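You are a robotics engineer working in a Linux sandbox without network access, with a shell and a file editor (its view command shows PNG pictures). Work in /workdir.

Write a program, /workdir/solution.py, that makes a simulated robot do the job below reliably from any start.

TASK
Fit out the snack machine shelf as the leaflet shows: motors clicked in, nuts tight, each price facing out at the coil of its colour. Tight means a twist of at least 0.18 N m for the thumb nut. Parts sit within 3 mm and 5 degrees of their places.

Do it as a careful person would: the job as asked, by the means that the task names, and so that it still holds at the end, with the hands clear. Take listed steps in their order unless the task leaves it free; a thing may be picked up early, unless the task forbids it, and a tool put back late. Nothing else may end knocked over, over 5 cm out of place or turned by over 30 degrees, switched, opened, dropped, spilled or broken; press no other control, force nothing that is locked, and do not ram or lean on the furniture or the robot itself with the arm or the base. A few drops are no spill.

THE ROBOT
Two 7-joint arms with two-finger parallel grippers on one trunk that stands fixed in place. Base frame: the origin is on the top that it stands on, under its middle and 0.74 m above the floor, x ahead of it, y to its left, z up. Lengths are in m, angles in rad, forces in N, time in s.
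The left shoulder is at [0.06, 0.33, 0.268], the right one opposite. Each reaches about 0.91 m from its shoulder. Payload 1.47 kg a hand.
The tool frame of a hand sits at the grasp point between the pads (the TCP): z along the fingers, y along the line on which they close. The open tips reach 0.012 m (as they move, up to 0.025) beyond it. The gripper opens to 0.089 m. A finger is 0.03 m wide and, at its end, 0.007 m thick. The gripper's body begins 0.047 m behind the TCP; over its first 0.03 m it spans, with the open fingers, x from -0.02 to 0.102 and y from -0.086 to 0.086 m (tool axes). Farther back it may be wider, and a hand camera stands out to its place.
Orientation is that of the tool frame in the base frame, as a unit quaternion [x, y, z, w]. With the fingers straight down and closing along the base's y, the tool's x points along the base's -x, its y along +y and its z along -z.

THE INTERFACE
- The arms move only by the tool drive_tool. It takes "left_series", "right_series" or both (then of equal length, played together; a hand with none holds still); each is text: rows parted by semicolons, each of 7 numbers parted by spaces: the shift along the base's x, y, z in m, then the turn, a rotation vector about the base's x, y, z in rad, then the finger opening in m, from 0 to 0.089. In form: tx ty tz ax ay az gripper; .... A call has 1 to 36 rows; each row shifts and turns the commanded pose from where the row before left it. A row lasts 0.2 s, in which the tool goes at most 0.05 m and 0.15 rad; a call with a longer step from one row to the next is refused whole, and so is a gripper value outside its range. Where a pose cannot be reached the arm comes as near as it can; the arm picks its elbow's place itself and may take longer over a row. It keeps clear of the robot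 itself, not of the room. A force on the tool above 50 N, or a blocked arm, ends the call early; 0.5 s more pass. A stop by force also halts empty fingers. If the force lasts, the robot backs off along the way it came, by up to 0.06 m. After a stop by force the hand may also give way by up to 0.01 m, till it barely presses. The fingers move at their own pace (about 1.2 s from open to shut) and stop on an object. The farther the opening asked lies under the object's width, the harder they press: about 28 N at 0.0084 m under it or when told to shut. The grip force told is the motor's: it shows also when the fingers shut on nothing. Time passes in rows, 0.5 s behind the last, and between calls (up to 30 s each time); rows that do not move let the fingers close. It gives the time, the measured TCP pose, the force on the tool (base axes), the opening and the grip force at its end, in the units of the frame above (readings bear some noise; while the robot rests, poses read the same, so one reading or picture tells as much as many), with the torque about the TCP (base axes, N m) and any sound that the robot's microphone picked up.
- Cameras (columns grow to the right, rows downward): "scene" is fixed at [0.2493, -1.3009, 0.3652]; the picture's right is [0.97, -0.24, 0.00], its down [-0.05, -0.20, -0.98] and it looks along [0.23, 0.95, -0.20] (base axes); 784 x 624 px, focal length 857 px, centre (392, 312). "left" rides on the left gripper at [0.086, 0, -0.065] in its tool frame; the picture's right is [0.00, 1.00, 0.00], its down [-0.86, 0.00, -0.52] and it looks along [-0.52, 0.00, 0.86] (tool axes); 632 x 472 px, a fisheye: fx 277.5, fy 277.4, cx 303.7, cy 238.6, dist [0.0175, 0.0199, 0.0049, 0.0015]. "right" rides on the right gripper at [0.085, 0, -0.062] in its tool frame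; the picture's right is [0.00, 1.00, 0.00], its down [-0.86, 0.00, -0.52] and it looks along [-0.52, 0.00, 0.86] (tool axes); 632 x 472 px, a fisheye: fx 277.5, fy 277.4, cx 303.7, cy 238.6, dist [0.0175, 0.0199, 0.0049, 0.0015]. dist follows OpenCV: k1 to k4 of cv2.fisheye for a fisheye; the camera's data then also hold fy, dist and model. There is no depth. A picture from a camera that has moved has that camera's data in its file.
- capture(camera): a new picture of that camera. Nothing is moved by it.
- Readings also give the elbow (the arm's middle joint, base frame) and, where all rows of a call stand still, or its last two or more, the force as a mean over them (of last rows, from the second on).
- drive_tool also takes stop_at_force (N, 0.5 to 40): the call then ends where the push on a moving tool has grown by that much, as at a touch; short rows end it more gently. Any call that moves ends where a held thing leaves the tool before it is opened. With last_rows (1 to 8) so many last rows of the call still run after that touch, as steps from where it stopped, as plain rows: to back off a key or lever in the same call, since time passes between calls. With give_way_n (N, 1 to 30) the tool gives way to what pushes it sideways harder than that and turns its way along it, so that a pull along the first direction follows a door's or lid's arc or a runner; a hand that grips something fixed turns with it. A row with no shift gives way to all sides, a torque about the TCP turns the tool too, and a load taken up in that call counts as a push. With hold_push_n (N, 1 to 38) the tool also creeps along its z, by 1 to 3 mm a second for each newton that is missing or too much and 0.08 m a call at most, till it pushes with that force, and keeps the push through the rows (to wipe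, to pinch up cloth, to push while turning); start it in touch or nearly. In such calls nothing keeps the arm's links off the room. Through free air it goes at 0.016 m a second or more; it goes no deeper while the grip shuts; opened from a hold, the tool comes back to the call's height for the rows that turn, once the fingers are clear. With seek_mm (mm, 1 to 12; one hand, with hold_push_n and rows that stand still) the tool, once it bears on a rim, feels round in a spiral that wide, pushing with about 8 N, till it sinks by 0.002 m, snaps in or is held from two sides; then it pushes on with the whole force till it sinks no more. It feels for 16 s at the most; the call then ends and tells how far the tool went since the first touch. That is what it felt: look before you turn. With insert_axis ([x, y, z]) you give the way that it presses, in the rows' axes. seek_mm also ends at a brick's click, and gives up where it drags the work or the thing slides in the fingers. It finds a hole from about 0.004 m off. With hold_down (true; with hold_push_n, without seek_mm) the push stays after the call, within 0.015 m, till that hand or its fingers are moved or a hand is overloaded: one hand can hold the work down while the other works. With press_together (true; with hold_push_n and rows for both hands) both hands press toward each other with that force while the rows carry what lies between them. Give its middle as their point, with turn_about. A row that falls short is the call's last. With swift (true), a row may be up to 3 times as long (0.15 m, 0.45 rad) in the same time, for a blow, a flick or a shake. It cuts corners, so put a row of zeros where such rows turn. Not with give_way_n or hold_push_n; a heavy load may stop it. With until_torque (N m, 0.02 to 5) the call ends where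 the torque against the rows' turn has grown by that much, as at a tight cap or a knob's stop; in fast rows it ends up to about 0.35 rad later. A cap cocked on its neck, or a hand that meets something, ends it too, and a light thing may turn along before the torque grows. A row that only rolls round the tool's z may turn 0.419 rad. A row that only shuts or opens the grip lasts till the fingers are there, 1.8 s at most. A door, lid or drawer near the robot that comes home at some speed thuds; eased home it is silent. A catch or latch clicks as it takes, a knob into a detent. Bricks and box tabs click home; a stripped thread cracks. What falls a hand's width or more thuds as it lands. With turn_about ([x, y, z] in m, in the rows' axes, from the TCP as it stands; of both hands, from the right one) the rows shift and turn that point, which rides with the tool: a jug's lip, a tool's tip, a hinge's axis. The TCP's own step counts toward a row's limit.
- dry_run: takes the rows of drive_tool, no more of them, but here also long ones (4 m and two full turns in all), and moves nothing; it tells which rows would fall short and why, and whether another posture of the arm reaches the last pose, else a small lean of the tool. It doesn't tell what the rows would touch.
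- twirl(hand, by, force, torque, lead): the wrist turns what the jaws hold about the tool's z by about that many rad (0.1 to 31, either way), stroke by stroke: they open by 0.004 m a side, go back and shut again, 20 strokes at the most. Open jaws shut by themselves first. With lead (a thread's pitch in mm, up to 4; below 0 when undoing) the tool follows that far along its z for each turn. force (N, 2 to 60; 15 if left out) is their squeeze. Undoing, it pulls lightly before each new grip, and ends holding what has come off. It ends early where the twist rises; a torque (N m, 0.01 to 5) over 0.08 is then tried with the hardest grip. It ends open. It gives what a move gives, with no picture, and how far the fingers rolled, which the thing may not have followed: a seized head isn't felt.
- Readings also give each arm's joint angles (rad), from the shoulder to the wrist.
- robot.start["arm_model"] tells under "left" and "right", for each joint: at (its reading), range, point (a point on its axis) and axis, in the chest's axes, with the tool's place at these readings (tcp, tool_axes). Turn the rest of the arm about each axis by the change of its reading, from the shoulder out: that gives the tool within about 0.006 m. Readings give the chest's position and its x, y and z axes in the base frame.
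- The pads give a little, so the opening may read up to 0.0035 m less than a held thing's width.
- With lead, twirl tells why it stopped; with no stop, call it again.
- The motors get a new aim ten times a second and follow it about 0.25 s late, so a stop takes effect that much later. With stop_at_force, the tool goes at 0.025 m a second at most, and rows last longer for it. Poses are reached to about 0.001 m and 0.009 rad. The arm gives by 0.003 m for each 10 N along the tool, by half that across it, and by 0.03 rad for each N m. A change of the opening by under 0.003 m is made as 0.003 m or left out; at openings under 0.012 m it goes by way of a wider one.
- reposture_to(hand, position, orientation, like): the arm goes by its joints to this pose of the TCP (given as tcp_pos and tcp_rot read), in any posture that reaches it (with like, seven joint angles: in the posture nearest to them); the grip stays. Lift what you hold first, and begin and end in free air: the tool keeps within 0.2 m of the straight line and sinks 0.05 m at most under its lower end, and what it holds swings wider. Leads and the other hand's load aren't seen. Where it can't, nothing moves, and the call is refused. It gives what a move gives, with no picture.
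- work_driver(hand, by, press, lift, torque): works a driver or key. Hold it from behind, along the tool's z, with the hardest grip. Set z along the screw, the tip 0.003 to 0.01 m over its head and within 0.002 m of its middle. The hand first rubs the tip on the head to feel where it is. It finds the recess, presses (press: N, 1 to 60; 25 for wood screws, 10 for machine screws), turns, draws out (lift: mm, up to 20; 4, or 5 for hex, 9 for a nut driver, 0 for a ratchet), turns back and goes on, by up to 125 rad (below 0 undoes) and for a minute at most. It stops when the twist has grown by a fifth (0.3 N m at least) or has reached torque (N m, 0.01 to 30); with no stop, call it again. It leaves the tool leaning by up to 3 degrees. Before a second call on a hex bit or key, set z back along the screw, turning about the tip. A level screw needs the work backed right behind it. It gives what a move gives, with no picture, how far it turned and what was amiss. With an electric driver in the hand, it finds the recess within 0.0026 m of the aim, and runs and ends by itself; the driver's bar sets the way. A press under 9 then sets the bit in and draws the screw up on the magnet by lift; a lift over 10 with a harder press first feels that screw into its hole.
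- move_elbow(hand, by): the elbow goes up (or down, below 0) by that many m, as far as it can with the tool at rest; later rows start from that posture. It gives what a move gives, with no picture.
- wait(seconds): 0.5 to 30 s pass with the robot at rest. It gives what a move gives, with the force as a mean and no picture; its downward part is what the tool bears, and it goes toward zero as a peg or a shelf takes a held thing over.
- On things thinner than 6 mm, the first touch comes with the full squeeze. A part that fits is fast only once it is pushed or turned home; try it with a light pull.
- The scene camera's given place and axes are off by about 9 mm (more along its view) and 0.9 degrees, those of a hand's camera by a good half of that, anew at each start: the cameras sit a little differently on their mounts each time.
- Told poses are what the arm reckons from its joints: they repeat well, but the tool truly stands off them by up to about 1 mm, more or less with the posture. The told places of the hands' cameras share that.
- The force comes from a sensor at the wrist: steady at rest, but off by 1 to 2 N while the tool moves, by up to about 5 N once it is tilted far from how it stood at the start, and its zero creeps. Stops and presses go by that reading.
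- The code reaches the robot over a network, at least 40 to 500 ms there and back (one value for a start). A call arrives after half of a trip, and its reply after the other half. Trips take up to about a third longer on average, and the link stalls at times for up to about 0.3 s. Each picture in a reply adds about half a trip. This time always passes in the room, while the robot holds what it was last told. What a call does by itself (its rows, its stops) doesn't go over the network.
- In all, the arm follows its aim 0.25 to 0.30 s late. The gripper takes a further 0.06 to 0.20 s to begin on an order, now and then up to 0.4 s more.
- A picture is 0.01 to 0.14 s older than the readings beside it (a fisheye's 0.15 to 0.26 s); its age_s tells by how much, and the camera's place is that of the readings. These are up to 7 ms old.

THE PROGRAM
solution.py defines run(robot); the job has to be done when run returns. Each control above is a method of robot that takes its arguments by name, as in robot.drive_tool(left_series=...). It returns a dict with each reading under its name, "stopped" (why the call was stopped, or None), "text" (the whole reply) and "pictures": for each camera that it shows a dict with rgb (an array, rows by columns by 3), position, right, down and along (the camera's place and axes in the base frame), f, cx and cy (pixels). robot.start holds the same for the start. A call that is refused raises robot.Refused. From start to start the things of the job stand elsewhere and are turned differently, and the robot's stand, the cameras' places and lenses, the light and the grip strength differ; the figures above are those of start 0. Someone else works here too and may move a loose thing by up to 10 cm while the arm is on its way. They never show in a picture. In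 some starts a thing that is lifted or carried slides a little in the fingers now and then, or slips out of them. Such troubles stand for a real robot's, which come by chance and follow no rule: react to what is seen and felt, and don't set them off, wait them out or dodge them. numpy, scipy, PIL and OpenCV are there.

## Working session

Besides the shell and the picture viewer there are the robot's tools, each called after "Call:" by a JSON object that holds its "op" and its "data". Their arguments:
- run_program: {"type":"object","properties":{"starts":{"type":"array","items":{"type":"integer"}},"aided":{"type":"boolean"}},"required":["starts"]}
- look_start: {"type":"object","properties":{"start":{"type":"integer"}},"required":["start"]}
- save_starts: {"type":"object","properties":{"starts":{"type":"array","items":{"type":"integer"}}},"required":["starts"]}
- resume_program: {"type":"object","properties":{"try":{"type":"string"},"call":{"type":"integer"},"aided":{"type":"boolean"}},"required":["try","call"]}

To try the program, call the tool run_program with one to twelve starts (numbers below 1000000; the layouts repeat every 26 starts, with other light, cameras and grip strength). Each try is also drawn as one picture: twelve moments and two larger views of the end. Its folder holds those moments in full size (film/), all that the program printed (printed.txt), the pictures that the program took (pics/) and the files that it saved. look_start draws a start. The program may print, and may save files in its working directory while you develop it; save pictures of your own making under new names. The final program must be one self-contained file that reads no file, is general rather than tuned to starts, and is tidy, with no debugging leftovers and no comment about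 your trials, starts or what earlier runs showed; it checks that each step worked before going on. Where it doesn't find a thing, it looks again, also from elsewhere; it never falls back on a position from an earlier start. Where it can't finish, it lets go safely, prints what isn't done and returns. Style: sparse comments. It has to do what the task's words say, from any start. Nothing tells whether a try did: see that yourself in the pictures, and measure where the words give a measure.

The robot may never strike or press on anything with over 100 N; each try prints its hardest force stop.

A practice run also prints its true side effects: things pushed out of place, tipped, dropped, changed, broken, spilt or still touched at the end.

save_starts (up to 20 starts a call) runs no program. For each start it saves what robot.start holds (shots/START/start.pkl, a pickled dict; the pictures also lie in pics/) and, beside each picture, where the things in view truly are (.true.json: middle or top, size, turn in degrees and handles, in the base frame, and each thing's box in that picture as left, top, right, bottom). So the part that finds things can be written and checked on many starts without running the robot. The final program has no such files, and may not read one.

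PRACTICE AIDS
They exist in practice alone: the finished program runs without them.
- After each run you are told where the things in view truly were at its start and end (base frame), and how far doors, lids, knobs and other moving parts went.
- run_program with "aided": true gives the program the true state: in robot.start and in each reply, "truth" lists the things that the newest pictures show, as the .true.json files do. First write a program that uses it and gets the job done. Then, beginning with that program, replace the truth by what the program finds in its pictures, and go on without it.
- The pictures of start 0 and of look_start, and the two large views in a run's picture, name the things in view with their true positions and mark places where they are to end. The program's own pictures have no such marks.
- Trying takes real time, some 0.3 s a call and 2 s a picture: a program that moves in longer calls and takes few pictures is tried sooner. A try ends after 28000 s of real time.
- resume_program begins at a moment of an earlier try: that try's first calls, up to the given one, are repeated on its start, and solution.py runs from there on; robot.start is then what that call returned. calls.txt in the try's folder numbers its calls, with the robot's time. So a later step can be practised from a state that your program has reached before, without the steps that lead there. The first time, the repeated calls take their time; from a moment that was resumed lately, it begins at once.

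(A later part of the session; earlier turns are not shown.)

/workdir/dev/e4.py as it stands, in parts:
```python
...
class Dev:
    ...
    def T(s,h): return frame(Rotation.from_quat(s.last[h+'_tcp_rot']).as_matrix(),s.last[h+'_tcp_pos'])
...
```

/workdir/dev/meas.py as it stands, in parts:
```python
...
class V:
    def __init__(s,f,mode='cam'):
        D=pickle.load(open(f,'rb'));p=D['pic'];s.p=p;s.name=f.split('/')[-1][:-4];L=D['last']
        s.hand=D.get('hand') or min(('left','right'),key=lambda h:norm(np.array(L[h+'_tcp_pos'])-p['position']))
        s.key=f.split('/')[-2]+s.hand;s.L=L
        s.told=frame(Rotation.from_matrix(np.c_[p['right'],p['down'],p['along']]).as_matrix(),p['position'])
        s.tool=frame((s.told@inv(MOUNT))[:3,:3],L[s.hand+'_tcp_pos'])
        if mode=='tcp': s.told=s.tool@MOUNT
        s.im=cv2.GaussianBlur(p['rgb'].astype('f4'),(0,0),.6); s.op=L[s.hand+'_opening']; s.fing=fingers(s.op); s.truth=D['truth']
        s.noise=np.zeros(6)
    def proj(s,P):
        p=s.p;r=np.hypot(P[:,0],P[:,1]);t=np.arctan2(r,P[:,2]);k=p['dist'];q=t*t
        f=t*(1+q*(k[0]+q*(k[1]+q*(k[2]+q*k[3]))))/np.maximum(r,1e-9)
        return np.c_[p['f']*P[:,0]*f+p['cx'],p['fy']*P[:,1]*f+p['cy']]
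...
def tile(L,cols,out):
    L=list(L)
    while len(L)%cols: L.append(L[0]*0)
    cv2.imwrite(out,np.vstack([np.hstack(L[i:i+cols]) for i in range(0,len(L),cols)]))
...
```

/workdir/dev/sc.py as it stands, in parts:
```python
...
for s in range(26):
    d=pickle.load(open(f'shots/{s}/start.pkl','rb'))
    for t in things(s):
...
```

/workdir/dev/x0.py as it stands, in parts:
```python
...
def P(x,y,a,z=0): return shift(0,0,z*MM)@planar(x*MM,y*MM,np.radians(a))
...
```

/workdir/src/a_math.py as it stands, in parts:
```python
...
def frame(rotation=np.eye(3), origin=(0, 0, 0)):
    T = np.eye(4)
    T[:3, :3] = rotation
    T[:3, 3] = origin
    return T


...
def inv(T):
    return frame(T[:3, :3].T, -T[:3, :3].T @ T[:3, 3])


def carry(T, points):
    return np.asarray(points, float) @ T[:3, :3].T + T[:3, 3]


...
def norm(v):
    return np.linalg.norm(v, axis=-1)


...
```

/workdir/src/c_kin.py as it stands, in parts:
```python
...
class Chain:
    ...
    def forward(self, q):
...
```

View /workdir/start0/pics/000_scene.png

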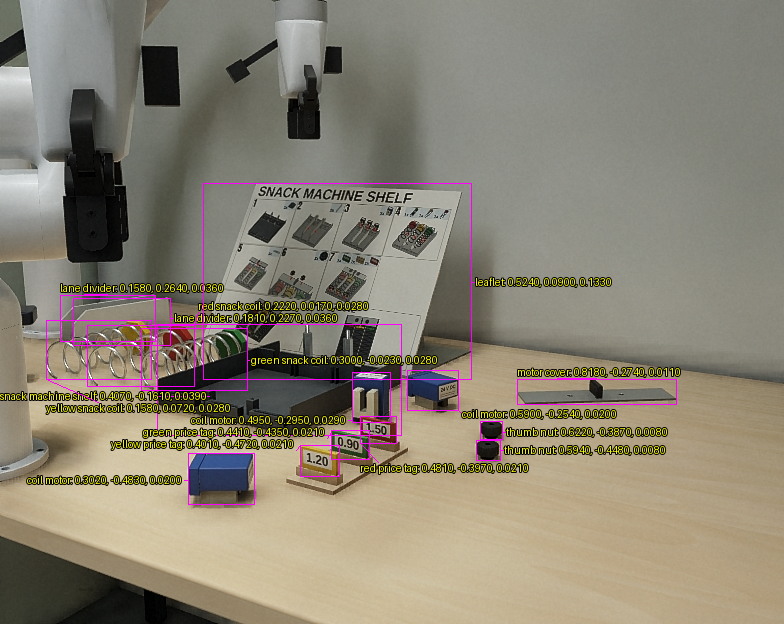

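View /workdir/v/ov0.png

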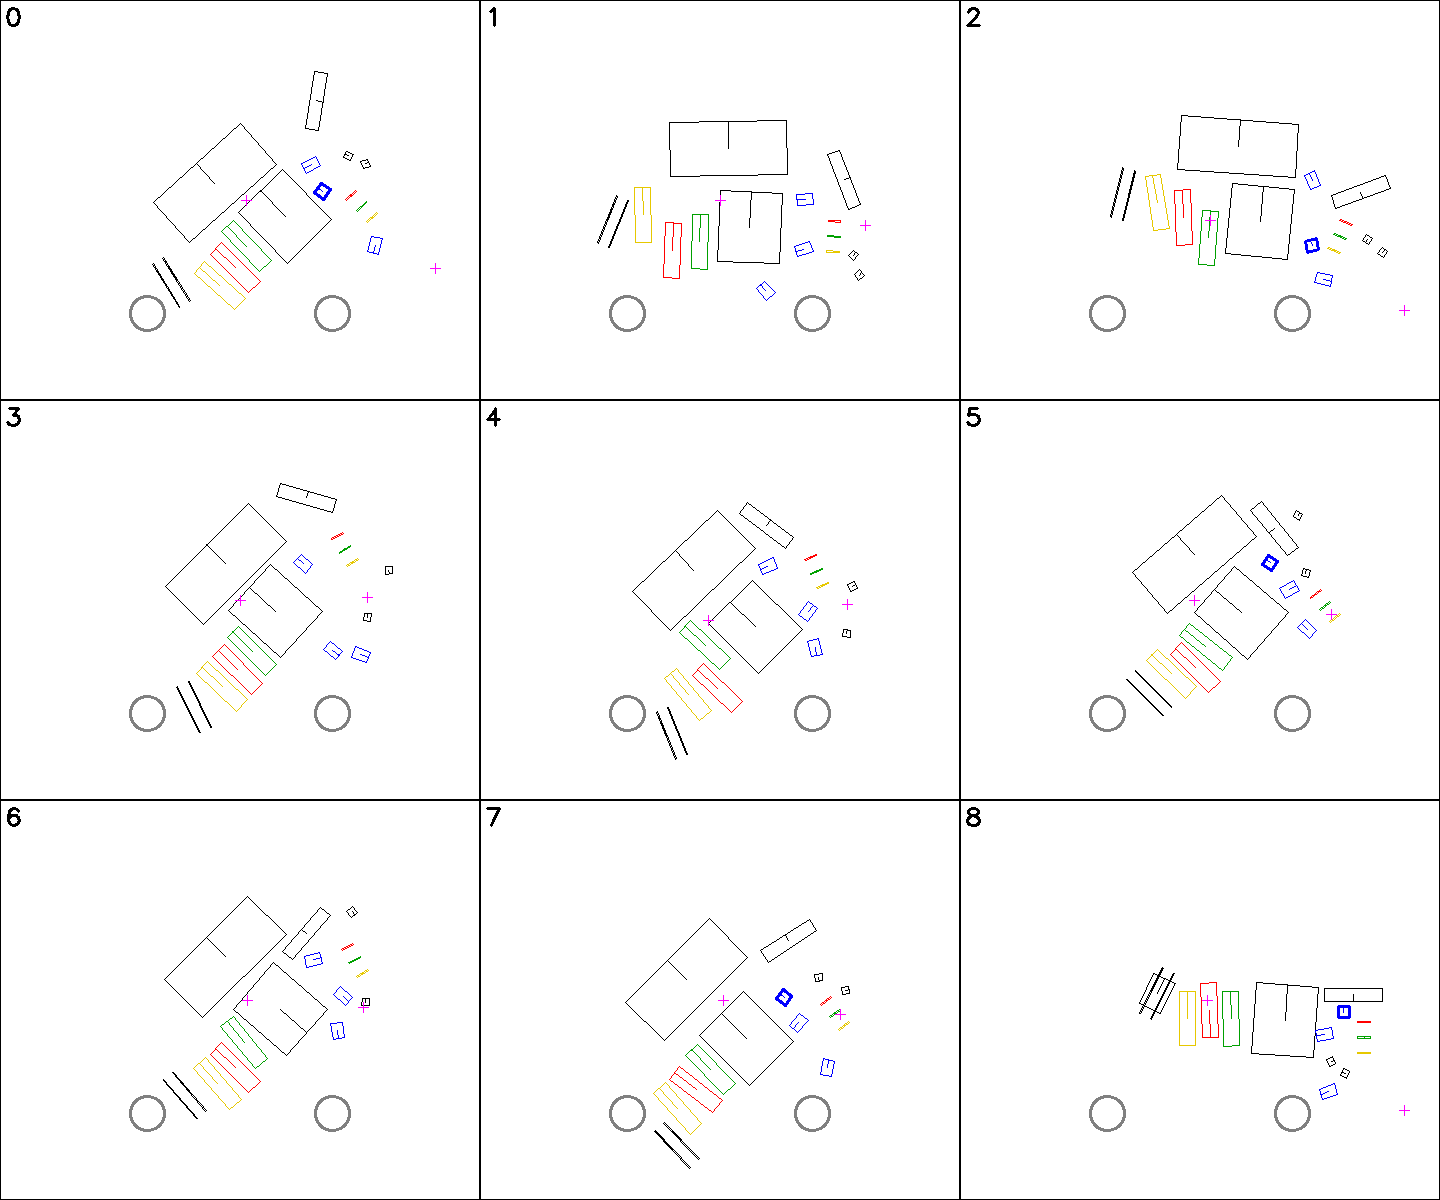

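```bash
cd /workdir; cat dev/m3.py dev/m6.py dev/m8.py dev/pk.py dev/mont.py dev/pr.sh; cat dev/x2.py; ls runs/*/ | head -150
```

```text
exec(open('/workdir/dev/meas.py').read())
C,T7,T5=pickle.load(open('dev/m2.pkl','rb'));CORR.update(C)
mode=sys.argv[1] if len(sys.argv)>1 else 'cam'
vs=[V(f,mode) for f in sorted(glob.glob('runs/007_start20/cal_*.pkl'))]
ws={n:V(f'runs/005_start2/{n}.pkl',mode) for n in 'top backL backR backlow backlowR front frontR frontlow side sideback frontin'.split()}
def shelf(d):
    S=[box((s*d.xi,s*d.xo),(-d.yo,d.yo),(0,d.hw),0) for s in(1,-1)]
    S+=[box((-d.xi,d.xi),(-d.yo,d.yo),(0,d.fl),0),box((-d.xi,d.xi),(d.ly,d.yo),(d.fl,d.lz),0),box((-d.xi,d.xi),(-d.yo,d.fy),(d.fl,d.fz),0),
        box((-d.xi,d.xi),(d.b0,d.b1),(d.fl,d.nz),0)]
    xs=[-d.xi,-d.p-d.nw,-d.p+d.nw,-d.nw,d.nw,d.p-d.nw,d.p+d.nw,d.xi]
    S+=[box(xs[i:i+2],(d.b0,d.b1),(d.nz,d.bz),0) for i in(0,2,4,6)]
    for x in(-d.p,0,d.p):
        for s in(1,-1):
            S.append(Solid(np.r_[np.c_[ring(d.pr,12,(x+s*d.px,d.py)),[d.fl]*12],np.c_[ring(d.pr,12,(x+s*d.px,d.py)),[d.pz]*12]],0))
            S.append(prism([(x+s*d.ko,d.fz),(x+s*d.ko,d.kz),(x+s*(d.ki+d.kc),d.kz),(x+s*d.ki,d.kz-d.kd),(x+s*d.ki,d.fz)],1,(-d.yo,d.fy),0))
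            e=-d.yo if s<0 else d.fy
            S.append(prism([(e,d.fz),(e,d.kz),(d.ky+s*(d.kh+d.kc),d.kz),(d.ky+s*d.kh,d.kz-d.kd),(d.ky+s*d.kh,d.fz)],0,(x-d.ko,x+d.ko),0))
    for x in(-d.p/2,d.p/2):
        S+=[prism(ring(d.hr,6,(x,d.hy),.5),2,(d.fl,d.hz),0),prism(ring(d.sr,12,(x,d.hy)),2,(d.hz,d.sz),0),box((x-d.go,x+d.go),(d.e0,d.e1),(d.fl,d.gz),0)]
        for s in(1,-1):
            for ys in((d.e1,d.g1),(d.g0,d.b0)):
                S.append(prism([(x+s*d.go,d.fl),(x+s*d.go,d.gz),(x+s*(d.gi+d.gc),d.gz),(x+s*d.gi,d.gz-d.gd),(x+s*d.gi,d.fl)],1,ys,0))
    return S
dims=dict(xi=108,xo=111,yo=126,hw=36,fl=4.5,ly=123,lz=12,fy=-114,fz=8,b0=72.5,b1=76.5,nz=23,bz=35,p=72,nw=5.2,pr=2.4,px=12,py=103,pz=10,
 ko=27,kz=20,ki=23.6,kc=1.5,kd=2.5,ky=-120,kh=3,hr=6.9,hy=102.5,hz=63,sr=2.8,sz=77,go=5.5,e0=-112.5,e1=-108.5,gz=30,g1=-101.5,g0=65.5,gi=2.5,gc=1.8,gd=5)
mk=maker(shelf,2)
I=[dict(make=mk,T=T5,views=list(ws.values()),dof=[.002,.002,0,0,0,.01]),dict(make=mk,T=T7,views=vs,dof=[.002,.002,0,0,0,.01])]
free=[k for k in dims if k not in()]
solve(I,dims,free,[4,3,3,2,2,1.5,1.5],prior=1.5)
pickle.dump((CORR,I[1]['T'],I[0]['T'],dims),open('dev/m3.pkl','wb'))
if mode=='cam': tile([overlay(ws[n],I,dims,4,(900,600),c) for n,c in(('backR',(50,90,20)),('frontin',(30,-110,10)),('backlow',(0,70,30)),('front',(30,-110,10)))],2,'v/a.png')
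exec(open('/workdir/dev/m4.py').read().split("if __name__")[0])
def tipz(op): return 12+np.sqrt(55**2-(op/2-9)**2)-42.04
def fing(op):
    def fn(d):
        o=op/2+d.do; t=tipz(op)+d.dt; S=[]
        for s in(1,-1):
            S.append(prism([(a*(d.w-d.c),t) for a in(1,-1)]+[(a*d.w,t-d.c) for a in(1,-1)]+[(a*d.w,t-d.l) for a in(1,-1)],1,(s*o,s*(o+d.th)),0))
            S.append(prism([(a*(d.bw-d.bc),t-d.b0) for a in(1,-1)]+[(a*d.bw,t-d.b0-d.bc) for a in(1,-1)]+[(a*d.bw,t-d.l) for a in(1,-1)],1,(s*(o+d.th),s*(o+d.bt)),0))
        return S
    return fn
I=[]
for f in sorted(glob.glob('runs/00[78]_start20/own_*.pkl')):
    v=V(f); print(v.name,v.op)
    I.append(dict(make=maker(fing(v.op*1000),1.5),T=np.eye(4),views=[v],dof=[1e-4,1e-4,1e-4,0,0,0],held=lambda v:v.told@inv(MOUNT),mask=False,sil=True,only=lambda sh,i:sh.points[i,2]>sh.corners[:,2].max()-.026))
for f in sorted(glob.glob('runs/007_start20/gr*.pkl')):
    v=V(f); L=v.L; TT=frame(Rotation.from_quat(L['right_tcp_rot']).as_matrix(),L['right_tcp_pos'])
    I.append(dict(make=maker(fing(L['right_opening']*1000),1.5),T=np.eye(4),views=[v],dof=[1e-3,1e-3,1e-3,0,0,0],held=lambda v,TT=TT:TT,sil=True,only=lambda sh,i:sh.points[i,2]>sh.corners[:,2].max()-.026))
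dims=dict(do=0,dt=0,w=16,c=2,l=42,th=6.5,bw=8,bc=4,b0=6,bt=12)
solve(I,dims,[k for k in dims if k!='l'],[6,5,4,3,2,2,1.5],cal=False,prior=1.5)
for it in I: print(it['views'][0].name,(untwist(it['T'])*1000).round(2))
N={it['views'][0].name:it for it in I}
tile([overlay(N[n]['views'][0],[N[n]],dims,z,(620,450),c,.5) for n,z,c in(('own_left89',1.6,None),('own_left30',3.5,None),('own_right45',3,None),('gr0_58',6,None),('gr1_30',7,None),('gr2_89',4,None))],3,'v/a.png')
exec(open('/workdir/dev/m4.py').read().split("if __name__")[0])
def motor(d):
    c=d.c
    top=[(s*(d.bx-c),t*(d.by-c),d.h) for s in(1,-1) for t in(1,-1)]
    mid=[(s*a,t*b,z) for s in(1,-1) for t in(1,-1) for a,b in((d.bx-c,d.by),(d.bx,d.by-c)) for z in(d.fz,d.h-c)]
    S=[box((-d.fx,d.fx),(d.f0,d.f1),(0,d.fz),0),Solid(top+mid,0),
       box((-d.kx,d.kx),(d.ky,-d.by),(d.k0,d.k1),0),box((-d.lx,d.lx),(d.l0,d.l1),(d.h,d.h+.2),0)]
    for s in(1,-1): S.append(prism([(s*d.kx,d.k1),(s*d.kx,d.k2),(s*(d.ki+d.kc),d.k2),(s*d.ki,d.k2-d.kd),(s*d.ki,d.k1)],1,(d.ky,-d.by),0))
    return S
dims=dict(fx=20,f0=-15,f1=12,fz=11,bx=20,by=12,c=1,h=57,kx=14,ky=-26.5,k0=14,k1=22,k2=44,ki=4.3,kc=1.5,kd=3,lx=17,l0=-10,l1=10)
mk=maker(motor,1.2)
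ms=G('ms');ml=G('ml')
v=V('runs/009_start20/m_grasp.pkl'); CORR[v.key]=C['007_start20right']; w=V('runs/009_start20/m_pre.pkl')
I=[dict(make=mk,T=P(.2641,-.2928,-82.8)@shift(0,.001),views=ms+[w],dof=[.003,.003,0,0,0,.03]),
   dict(make=mk,T=P(.2641,-.2928,-82.8),views=[v],dof=[1e-3,1e-3,1e-3,.01,.01,.01],mask=False,only=lambda sh,i:(sh.points[i,0]>.0135)|(sh.points[i,2]>.0565))]
solve(I,dims,[],[5,4,3],cal=False,verbose=False)
solve(I,dims,[k for k in dims if k not in('by','c')],[6,5,4,3,2,2,1.5],cal=False,prior=2)
for it in I: print(untwist(it['T'])*1000)
out=[overlay(u,I,dims,6,(470,470),None,.5) for u in ms]+[overlay(v,I,dims,3,(470,470),None,.5)]
for t in ml[0].truth:
    if 'motor' in t['name']: print(t)
t=[t for t in ml[0].truth if t['name']=='coil motor' and t['tilt']==90 and t['centre'][0]<.3][0]
ML=planar(*t['centre'][:2],np.radians(t['yaw']))@shift(0,.0285,-dims['ky']*MM)@turn(X,np.pi/2)
J=[dict(make=mk,T=ML,views=ml,dof=[.003,0,.003,0,.03,0])]
solve(J,dims,[],[6,4,3,2,1.5],cal=False)
out+=[overlay(u,J,dims,6,(470,470),None,.5) for u in ml]
for u in ml:
    e=carry(inv(J[0]['T']),cam(u)[:3,3])
    if e[2]<-.02: out.append(rect(u,J[0]['T'],(-23.5,23.5),(-28,19),10,.45,5))
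tile(out,4,'v/a.png')
import sys,pickle,cv2,numpy as np
sys.path.insert(0,'dev')
from mont import mont
# usage: pk.py out cols w gamma crop run names...
out,cols,w,gam,crop,run=sys.argv[1:7]
L=[]
for n in sys.argv[7:]:
    im=pickle.load(open(f'{run}/{n}.pkl','rb'))['pic']['rgb'][::-1,::-1,::-1]
    c=float(crop);H,W=im.shape[:2];cx,cy=W-304,H-239
    im=im[max(0,int(cy-236*c)):int(cy+236*c),max(0,int(cx-316*c)):int(cx+316*c)]
    L.append(np.ascontiguousarray((255*(im/255.)**float(gam)).astype('u1')))
mont(L,out,int(cols),int(w),sys.argv[7:])
import sys,cv2,numpy as np
def mont(files,out,cols=3,w=632,labels=None):
    T=[]
    for i,f in enumerate(files):
        im=cv2.imread(f) if isinstance(f,str) else f
        im=cv2.resize(im,(w,int(w*472/632)),interpolation=cv2.INTER_AREA if im.shape[1]>w else cv2.INTER_CUBIC)
        if labels: cv2.putText(im,str(labels[i]),(4,16),0,.55,(255,0,255),2)
        T.append(im)
    while len(T)%cols: T.append(np.zeros_like(T[0]))
    cv2.imwrite(out,np.vstack([np.hstack(T[i:i+cols]) for i in range(0,len(T),cols)]))
if __name__=='__main__':
    fs=sys.argv[4:]
    mont(fs,sys.argv[1],int(sys.argv[2]),int(sys.argv[3]),[f.replace('pics/','').replace('shots/','').replace('runs/','')[-28:-4] for f in fs])
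cut -c1-${2:-200} runs/$1/printed.txt | grep -v '^   |' | sed 's/ {}//; s/shelf xyz//; s/stopped in row//; s/ None q / /; s/dq .*//'
def tail(d): print('   |',[l for l in d['text'].split('\n') if not l.startswith(('left','right_','chest','time','right joints'))])

def run(robot):
    b=X_(robot); h='right'
    for by in(6.3,31,31):
        d=robot.twirl(hand=h,by=by,force=20,torque=.25,lead=1.0); b.last.update(d); b.show(h,d,'twirl'); tail(d); print(b.q(h)); b.truth(h,['nut','shelf'])
    b.cap(h,'n_tight'); b.g[h]=b.last[h+'_opening']
    b.to(h,up(b.T(h),50))
    for (x,y),lane in(((309.3,-386.6),72),((254.5,-387.6),0)):
        T=P(x,y,-88.9,5); g=G(0,0,19,0,5)
        b.jaw(h,24); b.rep(h,up(T@g,60)); b.cap(h,'t_pre'); b.to(h,T@g); b.jaw(h,0); b.cap(h,'t_grasp'); b.to(h,up(T@g,70),step=.015)
        goal=SH@P(lane,-118.9,0,9)@g
        b.rep(h,up(goal,70)); b.to(h,up(goal,20)); b.to(h,up(goal,16)); b.cap(h,'t_hover'); b.to(h,up(goal,-3),step=.003,stop_at_force=5); b.cap(h,'t_down'); b.jaw(h,12); b.to(h,up(goal,60)); b.truth(h,['tag'])
runs/002_start1/:
pics

runs/004_start1/:
calls.txt
film
film.png
lf_135_-150.pkl
lf_135_-50.pkl
lf_135_50.pkl
lf_215_-150.pkl
lf_215_-50.pkl
lf_215_150.pkl
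lf_215_50.pkl
lf_50_-100.pkl
lf_50_100.pkl
pics
printed.txt
solution.py

runs/005_start2/:
backL.pkl
backR.pkl
backlow.pkl
backlowR.pkl
calls.txt
film
film.png
front.pkl
frontR.pkl
frontin.pkl
frontlow.pkl
o10.pkl
o11.pkl
o12.pkl
o13.pkl
o14.pkl
o8.pkl
o9.pkl
pics
printed.txt
side.pkl
sideback.pkl
solution.py
top.pkl

runs/006_start8/:
c1.pkl
calls.txt
d1.pkl
d2.pkl
d3.pkl
d4.pkl
film
film.png
g1.pkl
g2.pkl
g3.pkl
m1.pkl
m2.pkl
m3.pkl
m4.pkl
pics
printed.txt
r1.pkl
r2.pkl
r3.pkl
r4.pkl
solution.py

runs/007_start20/:
cal_left0.pkl
cal_left1.pkl
cal_left2.pkl
cal_left3.pkl
cal_left4.pkl
cal_left5.pkl
cal_left6.pkl
cal_left7.pkl
cal_right0.pkl
cal_right1.pkl
cal_right2.pkl
cal_right3.pkl
cal_right4.pkl
cal_right5.pkl
cal_right6.pkl
cal_right7.pkl
calls.txt
film
film.png
gr0_0.pkl
gr0_12.pkl
gr0_30.pkl
gr0_58.pkl
gr0_89.pkl
gr1_0.pkl
gr1_12.pkl
gr1_30.pkl
gr1_58.pkl
gr1_89.pkl
gr2_89.pkl
own_0.pkl
own_12.pkl
own_30.pkl
own_58.pkl
own_89.pkl
pics
printed.txt
solution.py

runs/008_start20/:
calls.txt
cov0.pkl
cov1.pkl
cov2.pkl
div0.pkl
div1.pkl
div2.pkl
div3.pkl
div4.pkl
film
film.png
green0.pkl
green1.pkl
green2.pkl
green3.pkl
green4.pkl
ml0.pkl
ml1.pkl
ml2.pkl
ml3.pkl
ms0.pkl
ms1.pkl
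ms2.pkl
ms3.pkl
ms4.pkl
nut0.pkl
nut1.pkl
nut2.pkl
own_left0.pkl
own_left12.pkl
own_left30.pkl
own_left45.pkl
own_left58.pkl
own_left75.pkl
own_left89.pkl
own_right26.pkl
own_right45.pkl
own_right5.pkl
own_right75.pkl
```

```bash
cd /workdir; grep -n -B6 -A3 "left the tool" runs/*/printed.txt | cut -c1-260 | head -70; grep -c . runs/*/calls.txt; cat runs/009_start20/solution.py | tail -40
```

```text
runs/011_start20/printed.txt-1-{'name': 'coil motor', 'centre': [0.516, -0.264, 0.02], 'size': [0.04, 0.039, 0.057], 'yaw': -113.0, 'tilt': 90, 'foot_top_z': [0.0, 0.039]}
runs/011_start20/printed.txt-2-   jaw t=112.3  shelf xyz [163.5 144.9 155.3] F [-0.1, -0.6, 0.3] M [0.08, -0.02, 0.03] op 0.0644 0.0 {}
runs/011_start20/printed.txt-3-rep right 3.2s None q [ 0.16 -0.01  0.    2.55 -0.97  0.31 -1.69] dq [ 0.03  0.   -0.03 -0.   -0.   -0.    0.01] err [ 0.7  0.3  0.2 -2.5  0.6 -0.3]
runs/011_start20/printed.txt-4-    t=118.6  shelf xyz [160.  137.7  39.5] F [-0.2, -0.4, 0.5] M [0.06, -0.01, 0.04] op 0.0644 0.1 {}
runs/011_start20/printed.txt-5-   jaw t=120.4  shelf xyz [160.  137.6  39.2] F [-0.3, -0.4, 0.5] M [0.05, -0.02, 0.04] op 0.04 27.7 {}
runs/011_start20/printed.txt:6:    t=123.6 stopped in row 4 (right hand): the held thing left the tool; shelf xyz [159.1 138.1 139.6] F [-0.4, -0.4, 0.6] M [0.07, -0.03, 0.04] op 0.0032 1.7 {}
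runs/011_start20/printed.txt-7-rep right 3.1s None q [ 0.2   0.35  0.    2.88  0.19 -1.17  0.02] dq [-0.04 -0.    0.04  0.    0.01  0.   -0.02] err [-0.6  0.5 -0.5 -0.7 -4.4 -2.7]
runs/011_start20/printed.txt-8-    t=128.1  shelf xyz [189.4 139.3  47.1] F [-0.3, -0.7, 0.6] M [0.03, 0.03, 0.09] op 0.0 20.7 {}
runs/011_start20/printed.txt-9-    t=131.4  shelf xyz [189.4 139.5  35.5] F [-0.2, -0.7, 0.6] M [0.03, 0.06, 0.09] op 0.0 20.5 {}
--
runs/011_start20/printed.txt-110-    T green snack coil [0.364, -0.171, 0.034] in shelf [70.6 -4.5 34. ] -91.0 0 [0.005, 0.062]
runs/011_start20/printed.txt-111-   jaw t=298.1  shelf xyz [  1.   54.7 168.9] F [0.0, 0.1, 0.1] M [-0.04, 0.01, 0.0] op 0.0456 0.0 {}
runs/011_start20/printed.txt-112-rep left 2.8s None q [ 0.26  0.17  0.    2.12 -0.    0.85  0.17] dq [ 0.01 -0.   -0.01 -0.    0.01  0.   -0.  ] err [-0.1  1.1 -0.3 -4.   0.2  0.8]
runs/011_start20/printed.txt-113-    t=302.1  shelf xyz [-305.6  162.1   94.2] F [0.1, 0.0, 0.5] M [-0.02, 0.01, 0.0] op 0.0456 0.0 {}
runs/011_start20/printed.txt-114-    t=305.3  shelf xyz [-306.5  161.5   63.3] F [0.2, 0.0, 0.3] M [-0.03, 0.03, 0.0] op 0.0456 0.1 {}
runs/011_start20/printed.txt-115-   jaw t=308.1  shelf xyz [-306.9  161.5   63.5] F [0.0, -0.2, 0.4] M [-0.07, 0.04, -0.01] op 0.036 26.8 {}
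runs/011_start20/printed.txt:116:    t=311.5 stopped in row 4 (left hand): the held thing left the tool;  shelf xyz [-306.6  161.3  173.9] F [0.1, -0.1, 0.2] M [-0.02, 0.02, -0.01] op 0.0 2.9 {}
runs/011_start20/printed.txt-117-   wait t=312.8  shelf xyz [-306.5  161.3  173.9] F [0.1, 0.1, 0.2] M [-0.04, 0.03, -0.01] op 0.0 21.2 {}
runs/011_start20/printed.txt-118-rep left 3.8s None q [ 0.78  0.18  0.    1.97 -0.    1.    2.35] dq [-0.01  0.    0.01 -0.   -0.    0.    0.  ] err [-0.4  0.5 -0.1  0.   0.  -3.5]
runs/011_start20/printed.txt-119-    t=319.3  shelf xyz [-72.5  51.5 103.5] F [0.3, -0.1, 0.2] M [0.0, 0.05, -0.01] op 0.0 21.2 {}
runs/004_start1/calls.txt:29
runs/005_start2/calls.txt:91
runs/006_start8/calls.txt:82
runs/007_start20/calls.txt:147
runs/008_start20/calls.txt:232
runs/009_start20/calls.txt:78
runs/010_start20/calls.txt:144
runs/011_start20/calls.txt:222
runs/012_start20/calls.txt:182
runs/013_start20/calls.txt:231
np.set_printoptions(suppress=True,linewidth=200,precision=2)
def tip(op): return (11.5+np.sqrt(55**2-(op/2-9)**2)-42.04)
def P(x,y,a,z=0): return shift(0,0,z*MM)@planar(x*MM,y*MM,np.radians(a))
def G(x,y,ztip,yaw,op,lean=0): return hanging(np.array([x,y,ztip])*MM,np.radians(yaw),lean)@shift(0,0,-tip(op)*MM)
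SH=P(368.53,-100.4,-90.04)
up=lambda T,d:moved(T,(0,0,d*MM))
PARK={'left':hanging((.3,.47,.33),0),'right':hanging((.28,-.55,.33),0)}
class X_(Dev):
    def show(s,h,d,tag=''):
        extra={k:v for k,v in d.items() if not k.startswith(('left_','right_','chest')) and k not in('text','pictures','truth','stopped','time')}
        print('  ',tag,'t=%.1f'%d['time'],d.get('stopped'),'shelf xyz',(carry(inv(SH),d[h+'_tcp_pos'])*1000).round(1),'F',d[h+'_wrist_force'],'M',d[h+'_moment'],'op',d[h+'_opening'],d[h+'_grip_force'],extra)
    def to(s,h,Gl,g=None,step=.03,tag='',**k):
        T=s.T(h); dp=Gl[:3,3]-T[:3,3]; dr=Rotation.from_matrix(Gl[:3,:3]@T[:3,:3].T).as_rotvec(); g=s.g[h] if g is None else g
        n=int(min(36,max(1,np.ceil(norm(dp)/step),np.ceil(norm(dr)/.1))))
        d=s.rows(h,[[*dp/n,*dr/n,g]]*n,**k); s.show(h,d,tag); return d
    def jaw(s,h,g): d=s.grip(h,g*MM); s.show(h,d,'jaw'); return d
    def truth(s,h,names):
        d=s.r.capture(camera=h)
        for t in d['truth']:
            if any(n in t['name'] for n in names): print('    T',t['name'],t['centre'],'in shelf',(carry(inv(SH),t['centre'])*1000).round(1),t['yaw'],t['tilt'],t['foot_top_z'])
def run(robot):
    b=X_(robot)
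    b.rep('right',PARK['right']); h='left'
    for i,(D,x) in enumerate(((P(370.7,335.8,-96.2,8),36),(P(375.4,379.5,-96.1,8),-36))):
        g=G(0,0,34,90,4)
        b.jaw(h,24); b.rep(h,up(D@g,70)); b.to(h,up(D@g,40)); b.cap(h,'d%d_pre'%i); b.to(h,D@g,tag='at'); b.jaw(h,0); b.cap(h,'d%d_grasp'%i)
        b.to(h,up(D@g,30),step=.01,tag='lift'); b.to(h,up(D@g,110)); b.show(h,robot.wait(seconds=.6),'wait'); b.cap(h,'d%d_up'%i)
        goal=SH@P(x,-17.8,0,5.3)@g
        b.rep(h,up(goal,110)); b.to(h,up(goal,45),tag='hover'); b.to(h,up(goal,38),tag='hover'); b.cap(h,'d%d_hover'%i)
        d=b.to(h,up(goal,-3),step=.004,tag='down',stop_at_force=5); print(d['text']); b.cap(h,'d%d_down'%i)
        b.jaw(h,20); b.to(h,up(goal,100)); b.truth(h,['divider','shelf'])
    b.rep(h,PARK[h]); h='right'
    M=P(264.1,-292.8,-82.8); g=G(0,0,46,0,26)
    b.jaw(h,46); b.rep(h,up(M@g,60)); b.cap(h,'m_pre'); b.to(h,M@g); b.jaw(h,0); b.cap(h,'m_grasp'); b.to(h,up(M@g,110)); b.show(h,robot.wait(seconds=.6),'wait')
    goal=SH@P(0,105.1,0,5.3)@g
    b.rep(h,up(goal,110)); b.to(h,up(goal,15)); b.to(h,up(goal,12)); b.cap(h,'m_hover')
    d=b.to(h,up(goal,-3),step=.003,tag='down',stop_at_force=4); b.cap(h,'m_touch')
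    for f in(8,12,12):
        d=b.to(h,up(b.T(h),-8),step=.002,tag='press',stop_at_force=f); print(d['text'][-200:])
    b.cap(h,'m_down'); b.jaw(h,36); b.to(h,up(goal,100)); b.truth(h,['motor','shelf'])
```

```bash
cd /workdir; python3 dev/pk.py v/a.png 3 632 0.8 1 runs/008_start20 own_left0 own_left45 own_left89 ml0 div0 cov0 2>&1 | tail -1; cat shots/20/pics/000_left.true.json | head -c 1500
```

```text
{"time_s": 0.0, "things": [{"name": "snack machine shelf", "centre": [0.37, -0.1, 0.039], "size": [0.222, 0.252, 0.077], "yaw": -90.0, "tilt": 0, "foot_top_z": [0.0, 0.077], "box": [89, -40, 367, 200]}, {"name": "lane divider", "centre": [0.375, 0.38, 0.036], "size": [0.004, 0.181, 0.056], "yaw": -96.0, "tilt": 0, "foot_top_z": [0.008, 0.064], "box": [535, 35, 636, 198]}, {"name": "lane divider", "centre": [0.37, 0.337, 0.036], "size": [0.004, 0.181, 0.056], "yaw": -96.0, "tilt": 0, "foot_top_z": [0.008, 0.064], "box": [505, 22, 622, 192]}, {"name": "red snack coil", "centre": [0.535, 0.263, 0.028], "size": [0.057, 0.195, 0.057], "yaw": 175.0, "tilt": 0, "foot_top_z": [-0.001, 0.056], "box": [448, 190, 546, 240]}, {"name": "red price tag", "centre": [0.365, -0.385, 0.021], "size": [0.046, 0.005, 0.032], "yaw": -89.0, "tilt": 0, "foot_top_z": [0.005, 0.037], "box": [29, 104, 65, 120]}, {"name": "yellow snack coil", "centre": [0.313, 0.259, 0.028], "size": [0.057, 0.195, 0.057], "yaw": -86.0, "tilt": 0, "foot_top_z": [-0.001, 0.056], "box": [465, -38, 606, 156]}, {"name": "yellow price tag", "centre": [0.255, -0.387, 0.021], "size": [0.046, 0.005, 0.032], "yaw": -89.0, "tilt": 0, "foot_top_z": [0.005, 0.037], "box": [9, 16, 55, 49]}, {"name": "green snack coil", "centre": [0.304, 0.069, 0.028], "size": [0.057, 0.195, 0.057], "yaw": -96.0, "tilt": 0, "foot_top_z": [-0.001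, 0.056], "box": [345, -70, 482, 121]}, {"name": "green price tag", "centre": [0.31, -0.386, 0.021], "size": 
```

View /workdir/v/a.png

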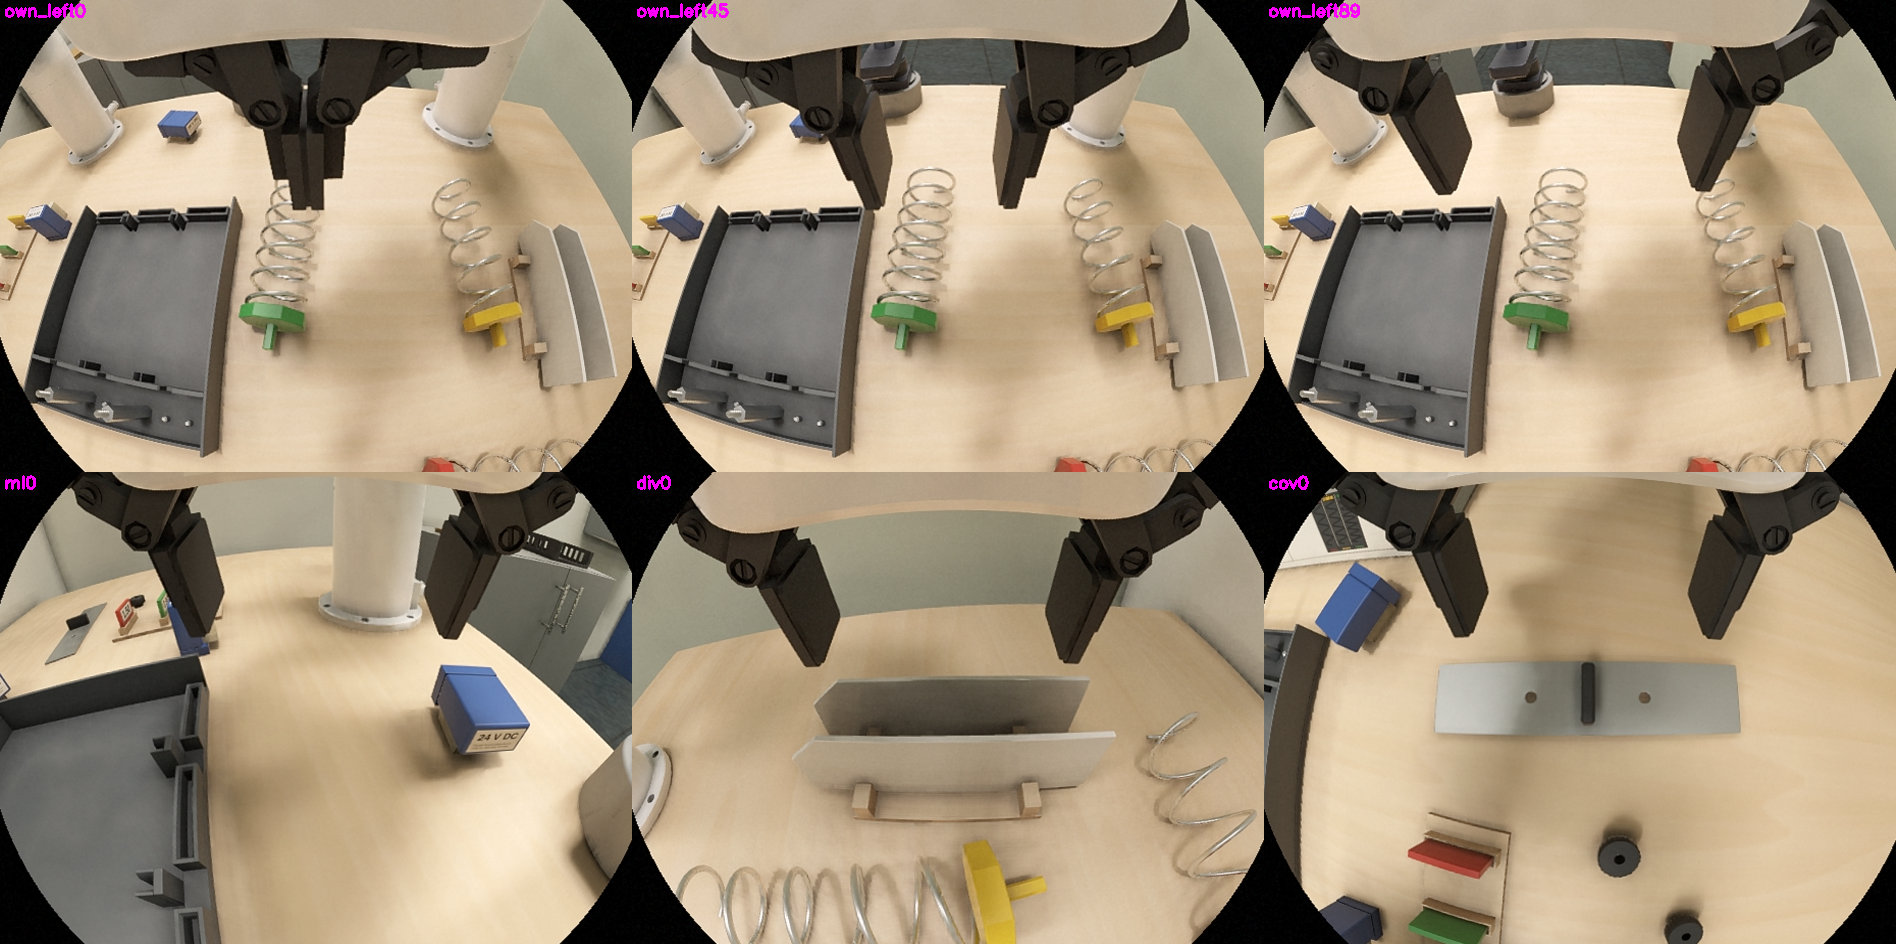

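```bash
cd /workdir; cat > dev/t1.py <<'E'
exec(open('/workdir/dev/meas.py').read())
out=[]
for s in range(26):
    d=pickle.load(open(f'shots/{s}/start.pkl','rb'))
    gx,gy=np.meshgrid(np.arange(1.3,-.5,-.006),np.arange(1.0,-1.2,-.006),indexing='ij')
    Pw=np.dstack([gx,gy,0*gx]).reshape(-1,3); best=np.full(len(Pw),9.); im=np.zeros((len(Pw),3),'u1')
    for c in('scene','left','right'):
        p=d['pictures'][c]; T=frame(np.c_[p['right'],p['down'],p['along']],p['position']); P=carry(inv(T),Pw)
        if c=='scene': u=P[:,:2]/np.maximum(P[:,2:],1e-3)*p['f']+[p['cx'],p['cy']]; sc=np.full(len(u),2.); ok=(u[:,0]>0)&(u[:,0]<783)&(u[:,1]>0)&(u[:,1]<623)
        else:
            v=type('v',(),dict(p=p))(); u=V.proj(v,P); sc=norm(P); ok=(u[:,0]>0)&(u[:,0]<631)&(u[:,1]>0)&(u[:,1]<400)&(np.hypot(u[:,0]-304,u[:,1]-238)<300)
        k=ok&(sc<best); best[k]=sc[k]; im[k]=p['rgb'][u[k,1].astype(int),u[k,0].astype(int)][:,::-1]
    im=im.reshape(*gx.shape,3).copy()
    for x in np.arange(-.4,1.3,.2):
        for y in np.arange(-1,1,.2): cv2.circle(im,(int((1-y)/.006),int((1.3-x)/.006)),1+int(abs(x)+abs(y)<.01)*2,(0,0,255),-1)
    cv2.putText(im,str(s),(4,22),0,.8,(255,0,255),2); out.append(im)
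tile(out[:20],5,'v/a.png')
E
python3 dev/t1.py
```

```text
(no output)
```

View /workdir/v/a.png

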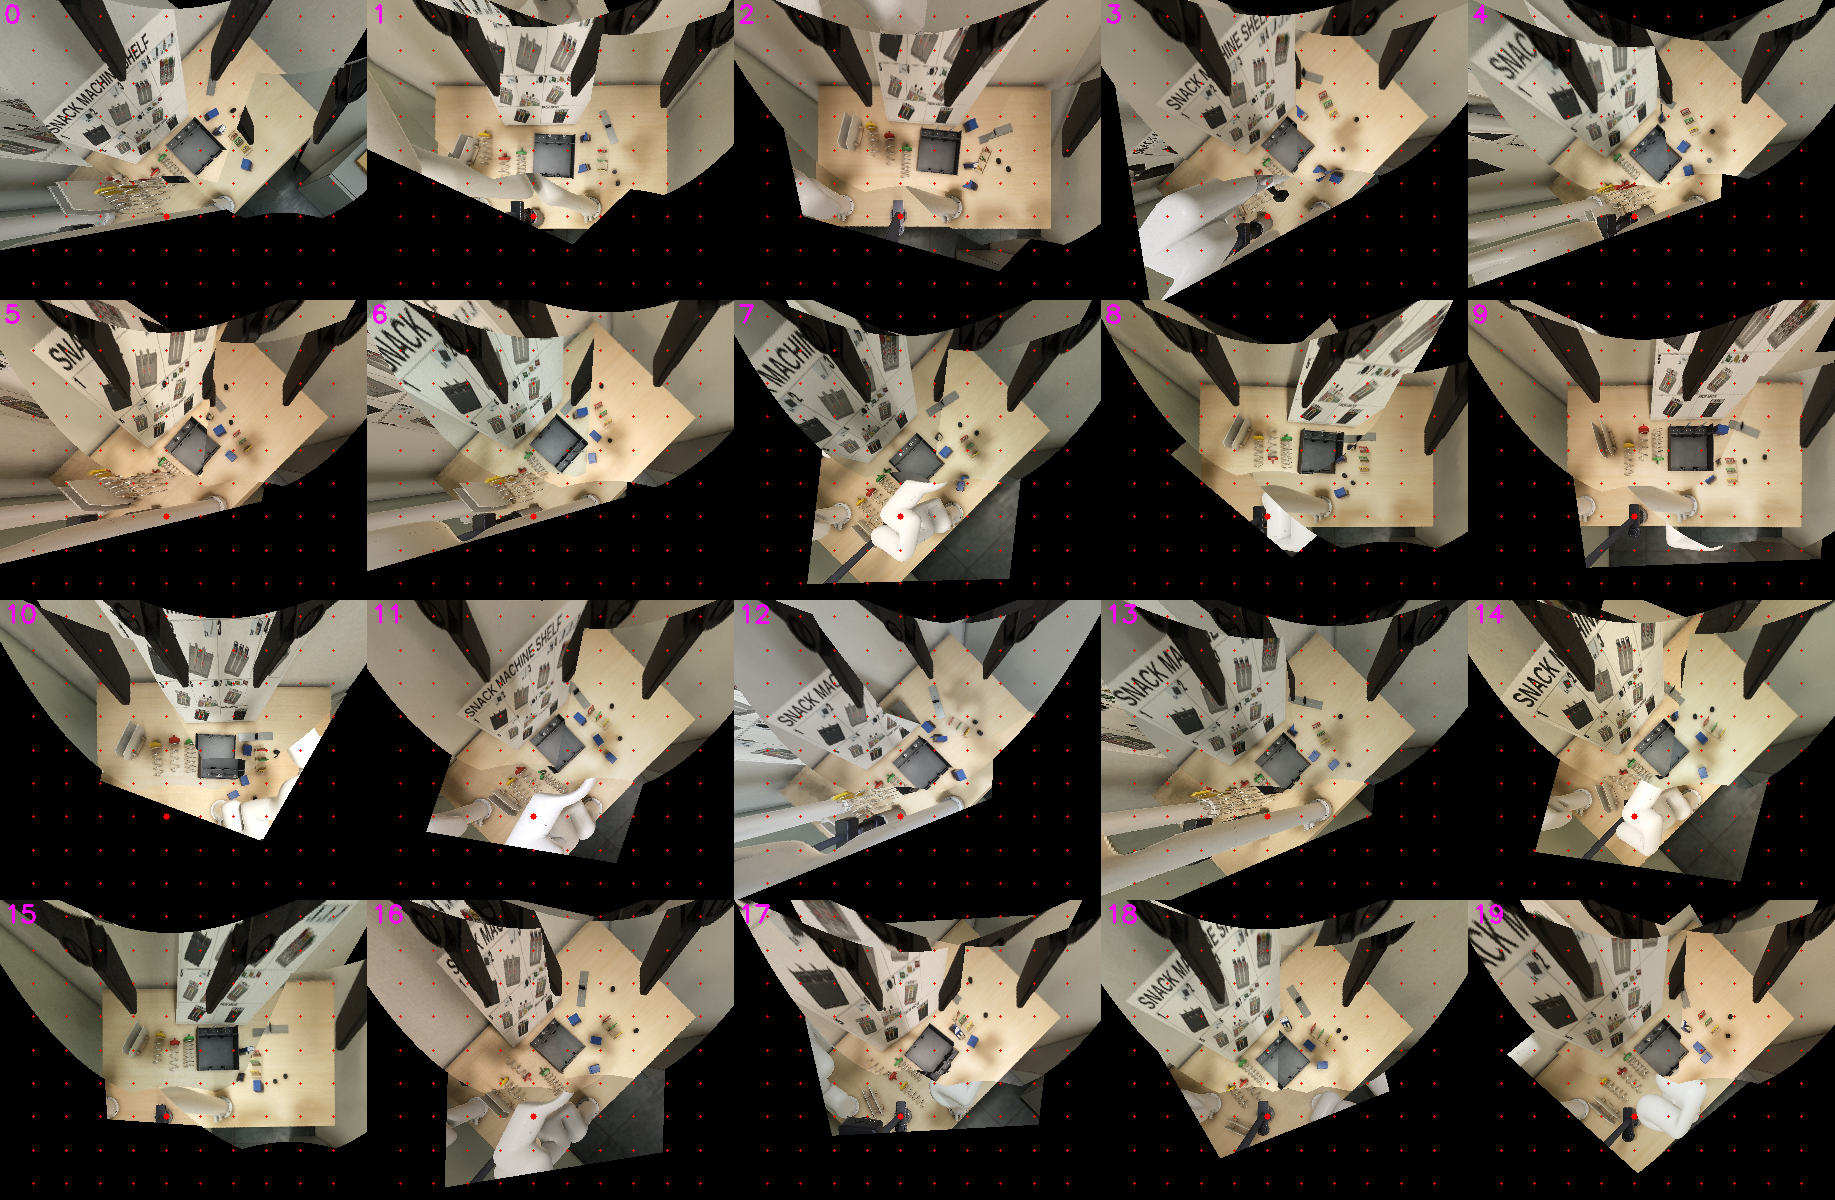

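```bash
cd /workdir; cat > dev/t2.py <<'E'
exec(open('/workdir/dev/meas.py').read()); exec(open('/workdir/src/c_kin.py').read())
st=pickle.load(open('shots/20/start.pkl','rb'))
chest=frame(np.array(st['chest axes']).T,st['chest position'])
c=Chain(st['arm_model']['left'],chest)
q=np.array([0,0,0,1.57,0,1.57,0.]); T,p,a=c.forward(q); print(T[0]); print(np.c_[p[0]*1000,a[0]])
q=np.array([0,-.6,0,2.8,0,0.9,0.]); T,p,a=c.forward(q); print(T[0]); print(np.c_[p[0]*1000,a[0]])
print(pickle.load(open('dev/m3.pkl','rb'))[3])
print([k for k in st.keys()])
print({k:v for k,v in st['pictures']['left'].items() if k!='rgb'})
E
python3 dev/t2.py; ls runs/008_start20; python3 dev/pk.py v/a.png 3 632 0.9 .55 runs/008_start20 div1 div2 div3 tag0 tag1 tag2; cat runs/013_start20/calls.txt | head -20 | cut -c1-200
```

```text
[[ 1.    0.    0.    0.53]
 [ 0.   -1.   -0.    0.33]
 [ 0.    0.   -1.    0.39]
 [ 0.    0.    0.    1.  ]]
[[ 60.17 330.12 268.1    0.     0.    -1.  ]
 [ 60.17 330.12 268.1   -0.     1.     0.  ]
 [ 60.15 330.15 561.15   0.    -0.    -1.  ]
 [112.68 330.14 561.14  -0.     1.    -0.  ]
 [455.08 330.34 638.86  -1.    -0.    -0.  ]
 [455.08 330.34 638.86  -0.     1.    -0.  ]
 [531.25 330.33 542.02  -0.     0.     1.  ]]
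[[ 1.    0.    0.04  0.35]
 [ 0.   -1.   -0.    0.33]
 [ 0.04  0.   -1.    0.16]
 [ 0.    0.    0.    1.  ]]
[[  60.17  330.12  268.1     0.      0.     -1.  ]
 [  60.17  330.12  268.1    -0.      1.      0.  ]
 [-105.32  330.07  509.96    0.56    0.     -0.83]
 [ -61.95  330.05  539.6    -0.      1.     -0.  ]
 [ 260.51  330.23  400.68   -0.81   -0.      0.59]
 [ 260.51  330.23  400.68   -0.      1.     -0.  ]
 [ 340.49  330.23  306.97   -0.04    0.      1.  ]]
{'xi': np.float64(108.24742632316328), 'xo': np.float64(111.04046551407093), 'yo': np.float64(124.5370781152073), 'hw': np.float64(36.9465847549181), 'fl': np.float64(5.440963479497096), 'ly': np.float64(124.53279780103928), 'lz': np.float64(16.891648419490437), 'fy': np.float64(-112.89348249402273), 'fz': np.float64(9.12164473782552), 'b0': np.float64(73.33874700210524), 'b1': np.float64(77.39197184234204), 'nz': np.float64(23.19679246279117), 'bz': np.float64(37.23453399731641), 'p': np.float64(72.03088651405105), 'nw': np.float64(6.0598841088465), 'pr': np.float64(2.696579850048087), 'px': np.float64(11.90993522085709), 'py': np.float64(105.1199695682571), 'pz': np.float64(12.10570239716536), 'ko': np.float64(26.466133835607508), 'kz': np.float64(20.228539885269484), 'ki': np.float64(23.507025952230084), 'kc': np.float64(1.0808828570966946), 'kd': np.float64(2.5), 'ky': np.float64(-118.89542994480125), 'kh': np.float64(2.8832898288905064), 'hr': np.float64(7.028745784540191), 'hy': np.float64(103.35139407288712), 'hz': np.float64(63.447560923124136), 'sr': np.float64(2.776603141170859), 'sz': np.float64(75.51893095819086), 'go': np.float64(5.329492695744821), 'e0': np.float64(-112.56339008923736), 'e1': np.float64(-108.94595702945846), 'gz': np.float64(29.155242377027133), 'g1': np.float64(-100.89110780824423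), 'g0': np.float64(65.54288094283218), 'gi': np.float64(2.4618190975610874), 'gc': np.float64(1.31931053686217), 'gd': np.float64(3.6712106303274896)}
['stopped', 'text', 'time', 'left_tcp_pos', 'left_tcp_rot', 'left_wrist_force', 'left_moment', 'left_opening', 'left_grip_force', 'left_joint angles', 'left_elbow', 'right_tcp_pos', 'right_tcp_rot', 'right_wrist_force', 'right_moment', 'right_opening', 'right_grip_force', 'right_joint angles', 'right_elbow', 'chest position', 'chest axes', 'pictures', 'arm_model']
{'position': array([ 0.38, -0.03,  0.34]), 'right': array([-0.,  1., -0.]), 'down': array([0.86, 0.  , 0.52]), 'along': array([ 0.52, -0.  , -0.86]), 'f': 277.5, 'cx': 303.7, 'cy': 238.6, 'fy': 277.4, 'dist': array([0.02, 0.02, 0.  , 0.  ]), 'model': 'fisheye', 'age_s': 0.227}
calls.txt
cov0.pkl
cov1.pkl
cov2.pkl
div0.pkl
div1.pkl
div2.pkl
div3.pkl
div4.pkl
film
film.png
green0.pkl
green1.pkl
green2.pkl
green3.pkl
green4.pkl
ml0.pkl
ml1.pkl
ml2.pkl
ml3.pkl
ms0.pkl
ms1.pkl
ms2.pkl
ms3.pkl
ms4.pkl
nut0.pkl
nut1.pkl
nut2.pkl
own_left0.pkl
own_left12.pkl
own_left30.pkl
own_left45.pkl
own_left58.pkl
own_left75.pkl
own_left89.pkl
own_right26.pkl
own_right45.pkl
own_right5.pkl
own_right75.pkl
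pics
printed.txt
red0.pkl
red1.pkl
red2.pkl
red3.pkl
red4.pkl
solution.py
tag0.pkl
tag1.pkl
tag2.pkl
tag3.pkl
yellow0.pkl
yellow1.pkl
yellow2.pkl
yellow3.pkl
yellow4.pkl
1 3.2 s reposture_to
2 5.2 s drive_tool
3 8.8 s reposture_to
4 9.8 s drive_tool
5 11.0 s wait
6 11.3 s capture
7 12.6 s drive_tool
8 14.2 s drive_tool
9 15.5 s wait
10 15.7 s capture
11 17.5 s drive_tool
12 18.9 s drive_tool
13 20.3 s wait
14 21.5 s wait
15 21.8 s capture
16 25.0 s reposture_to
17 27.2 s drive_tool
18 28.2 s drive_tool
19 29.5 s wait
20 29.8 s capture
```

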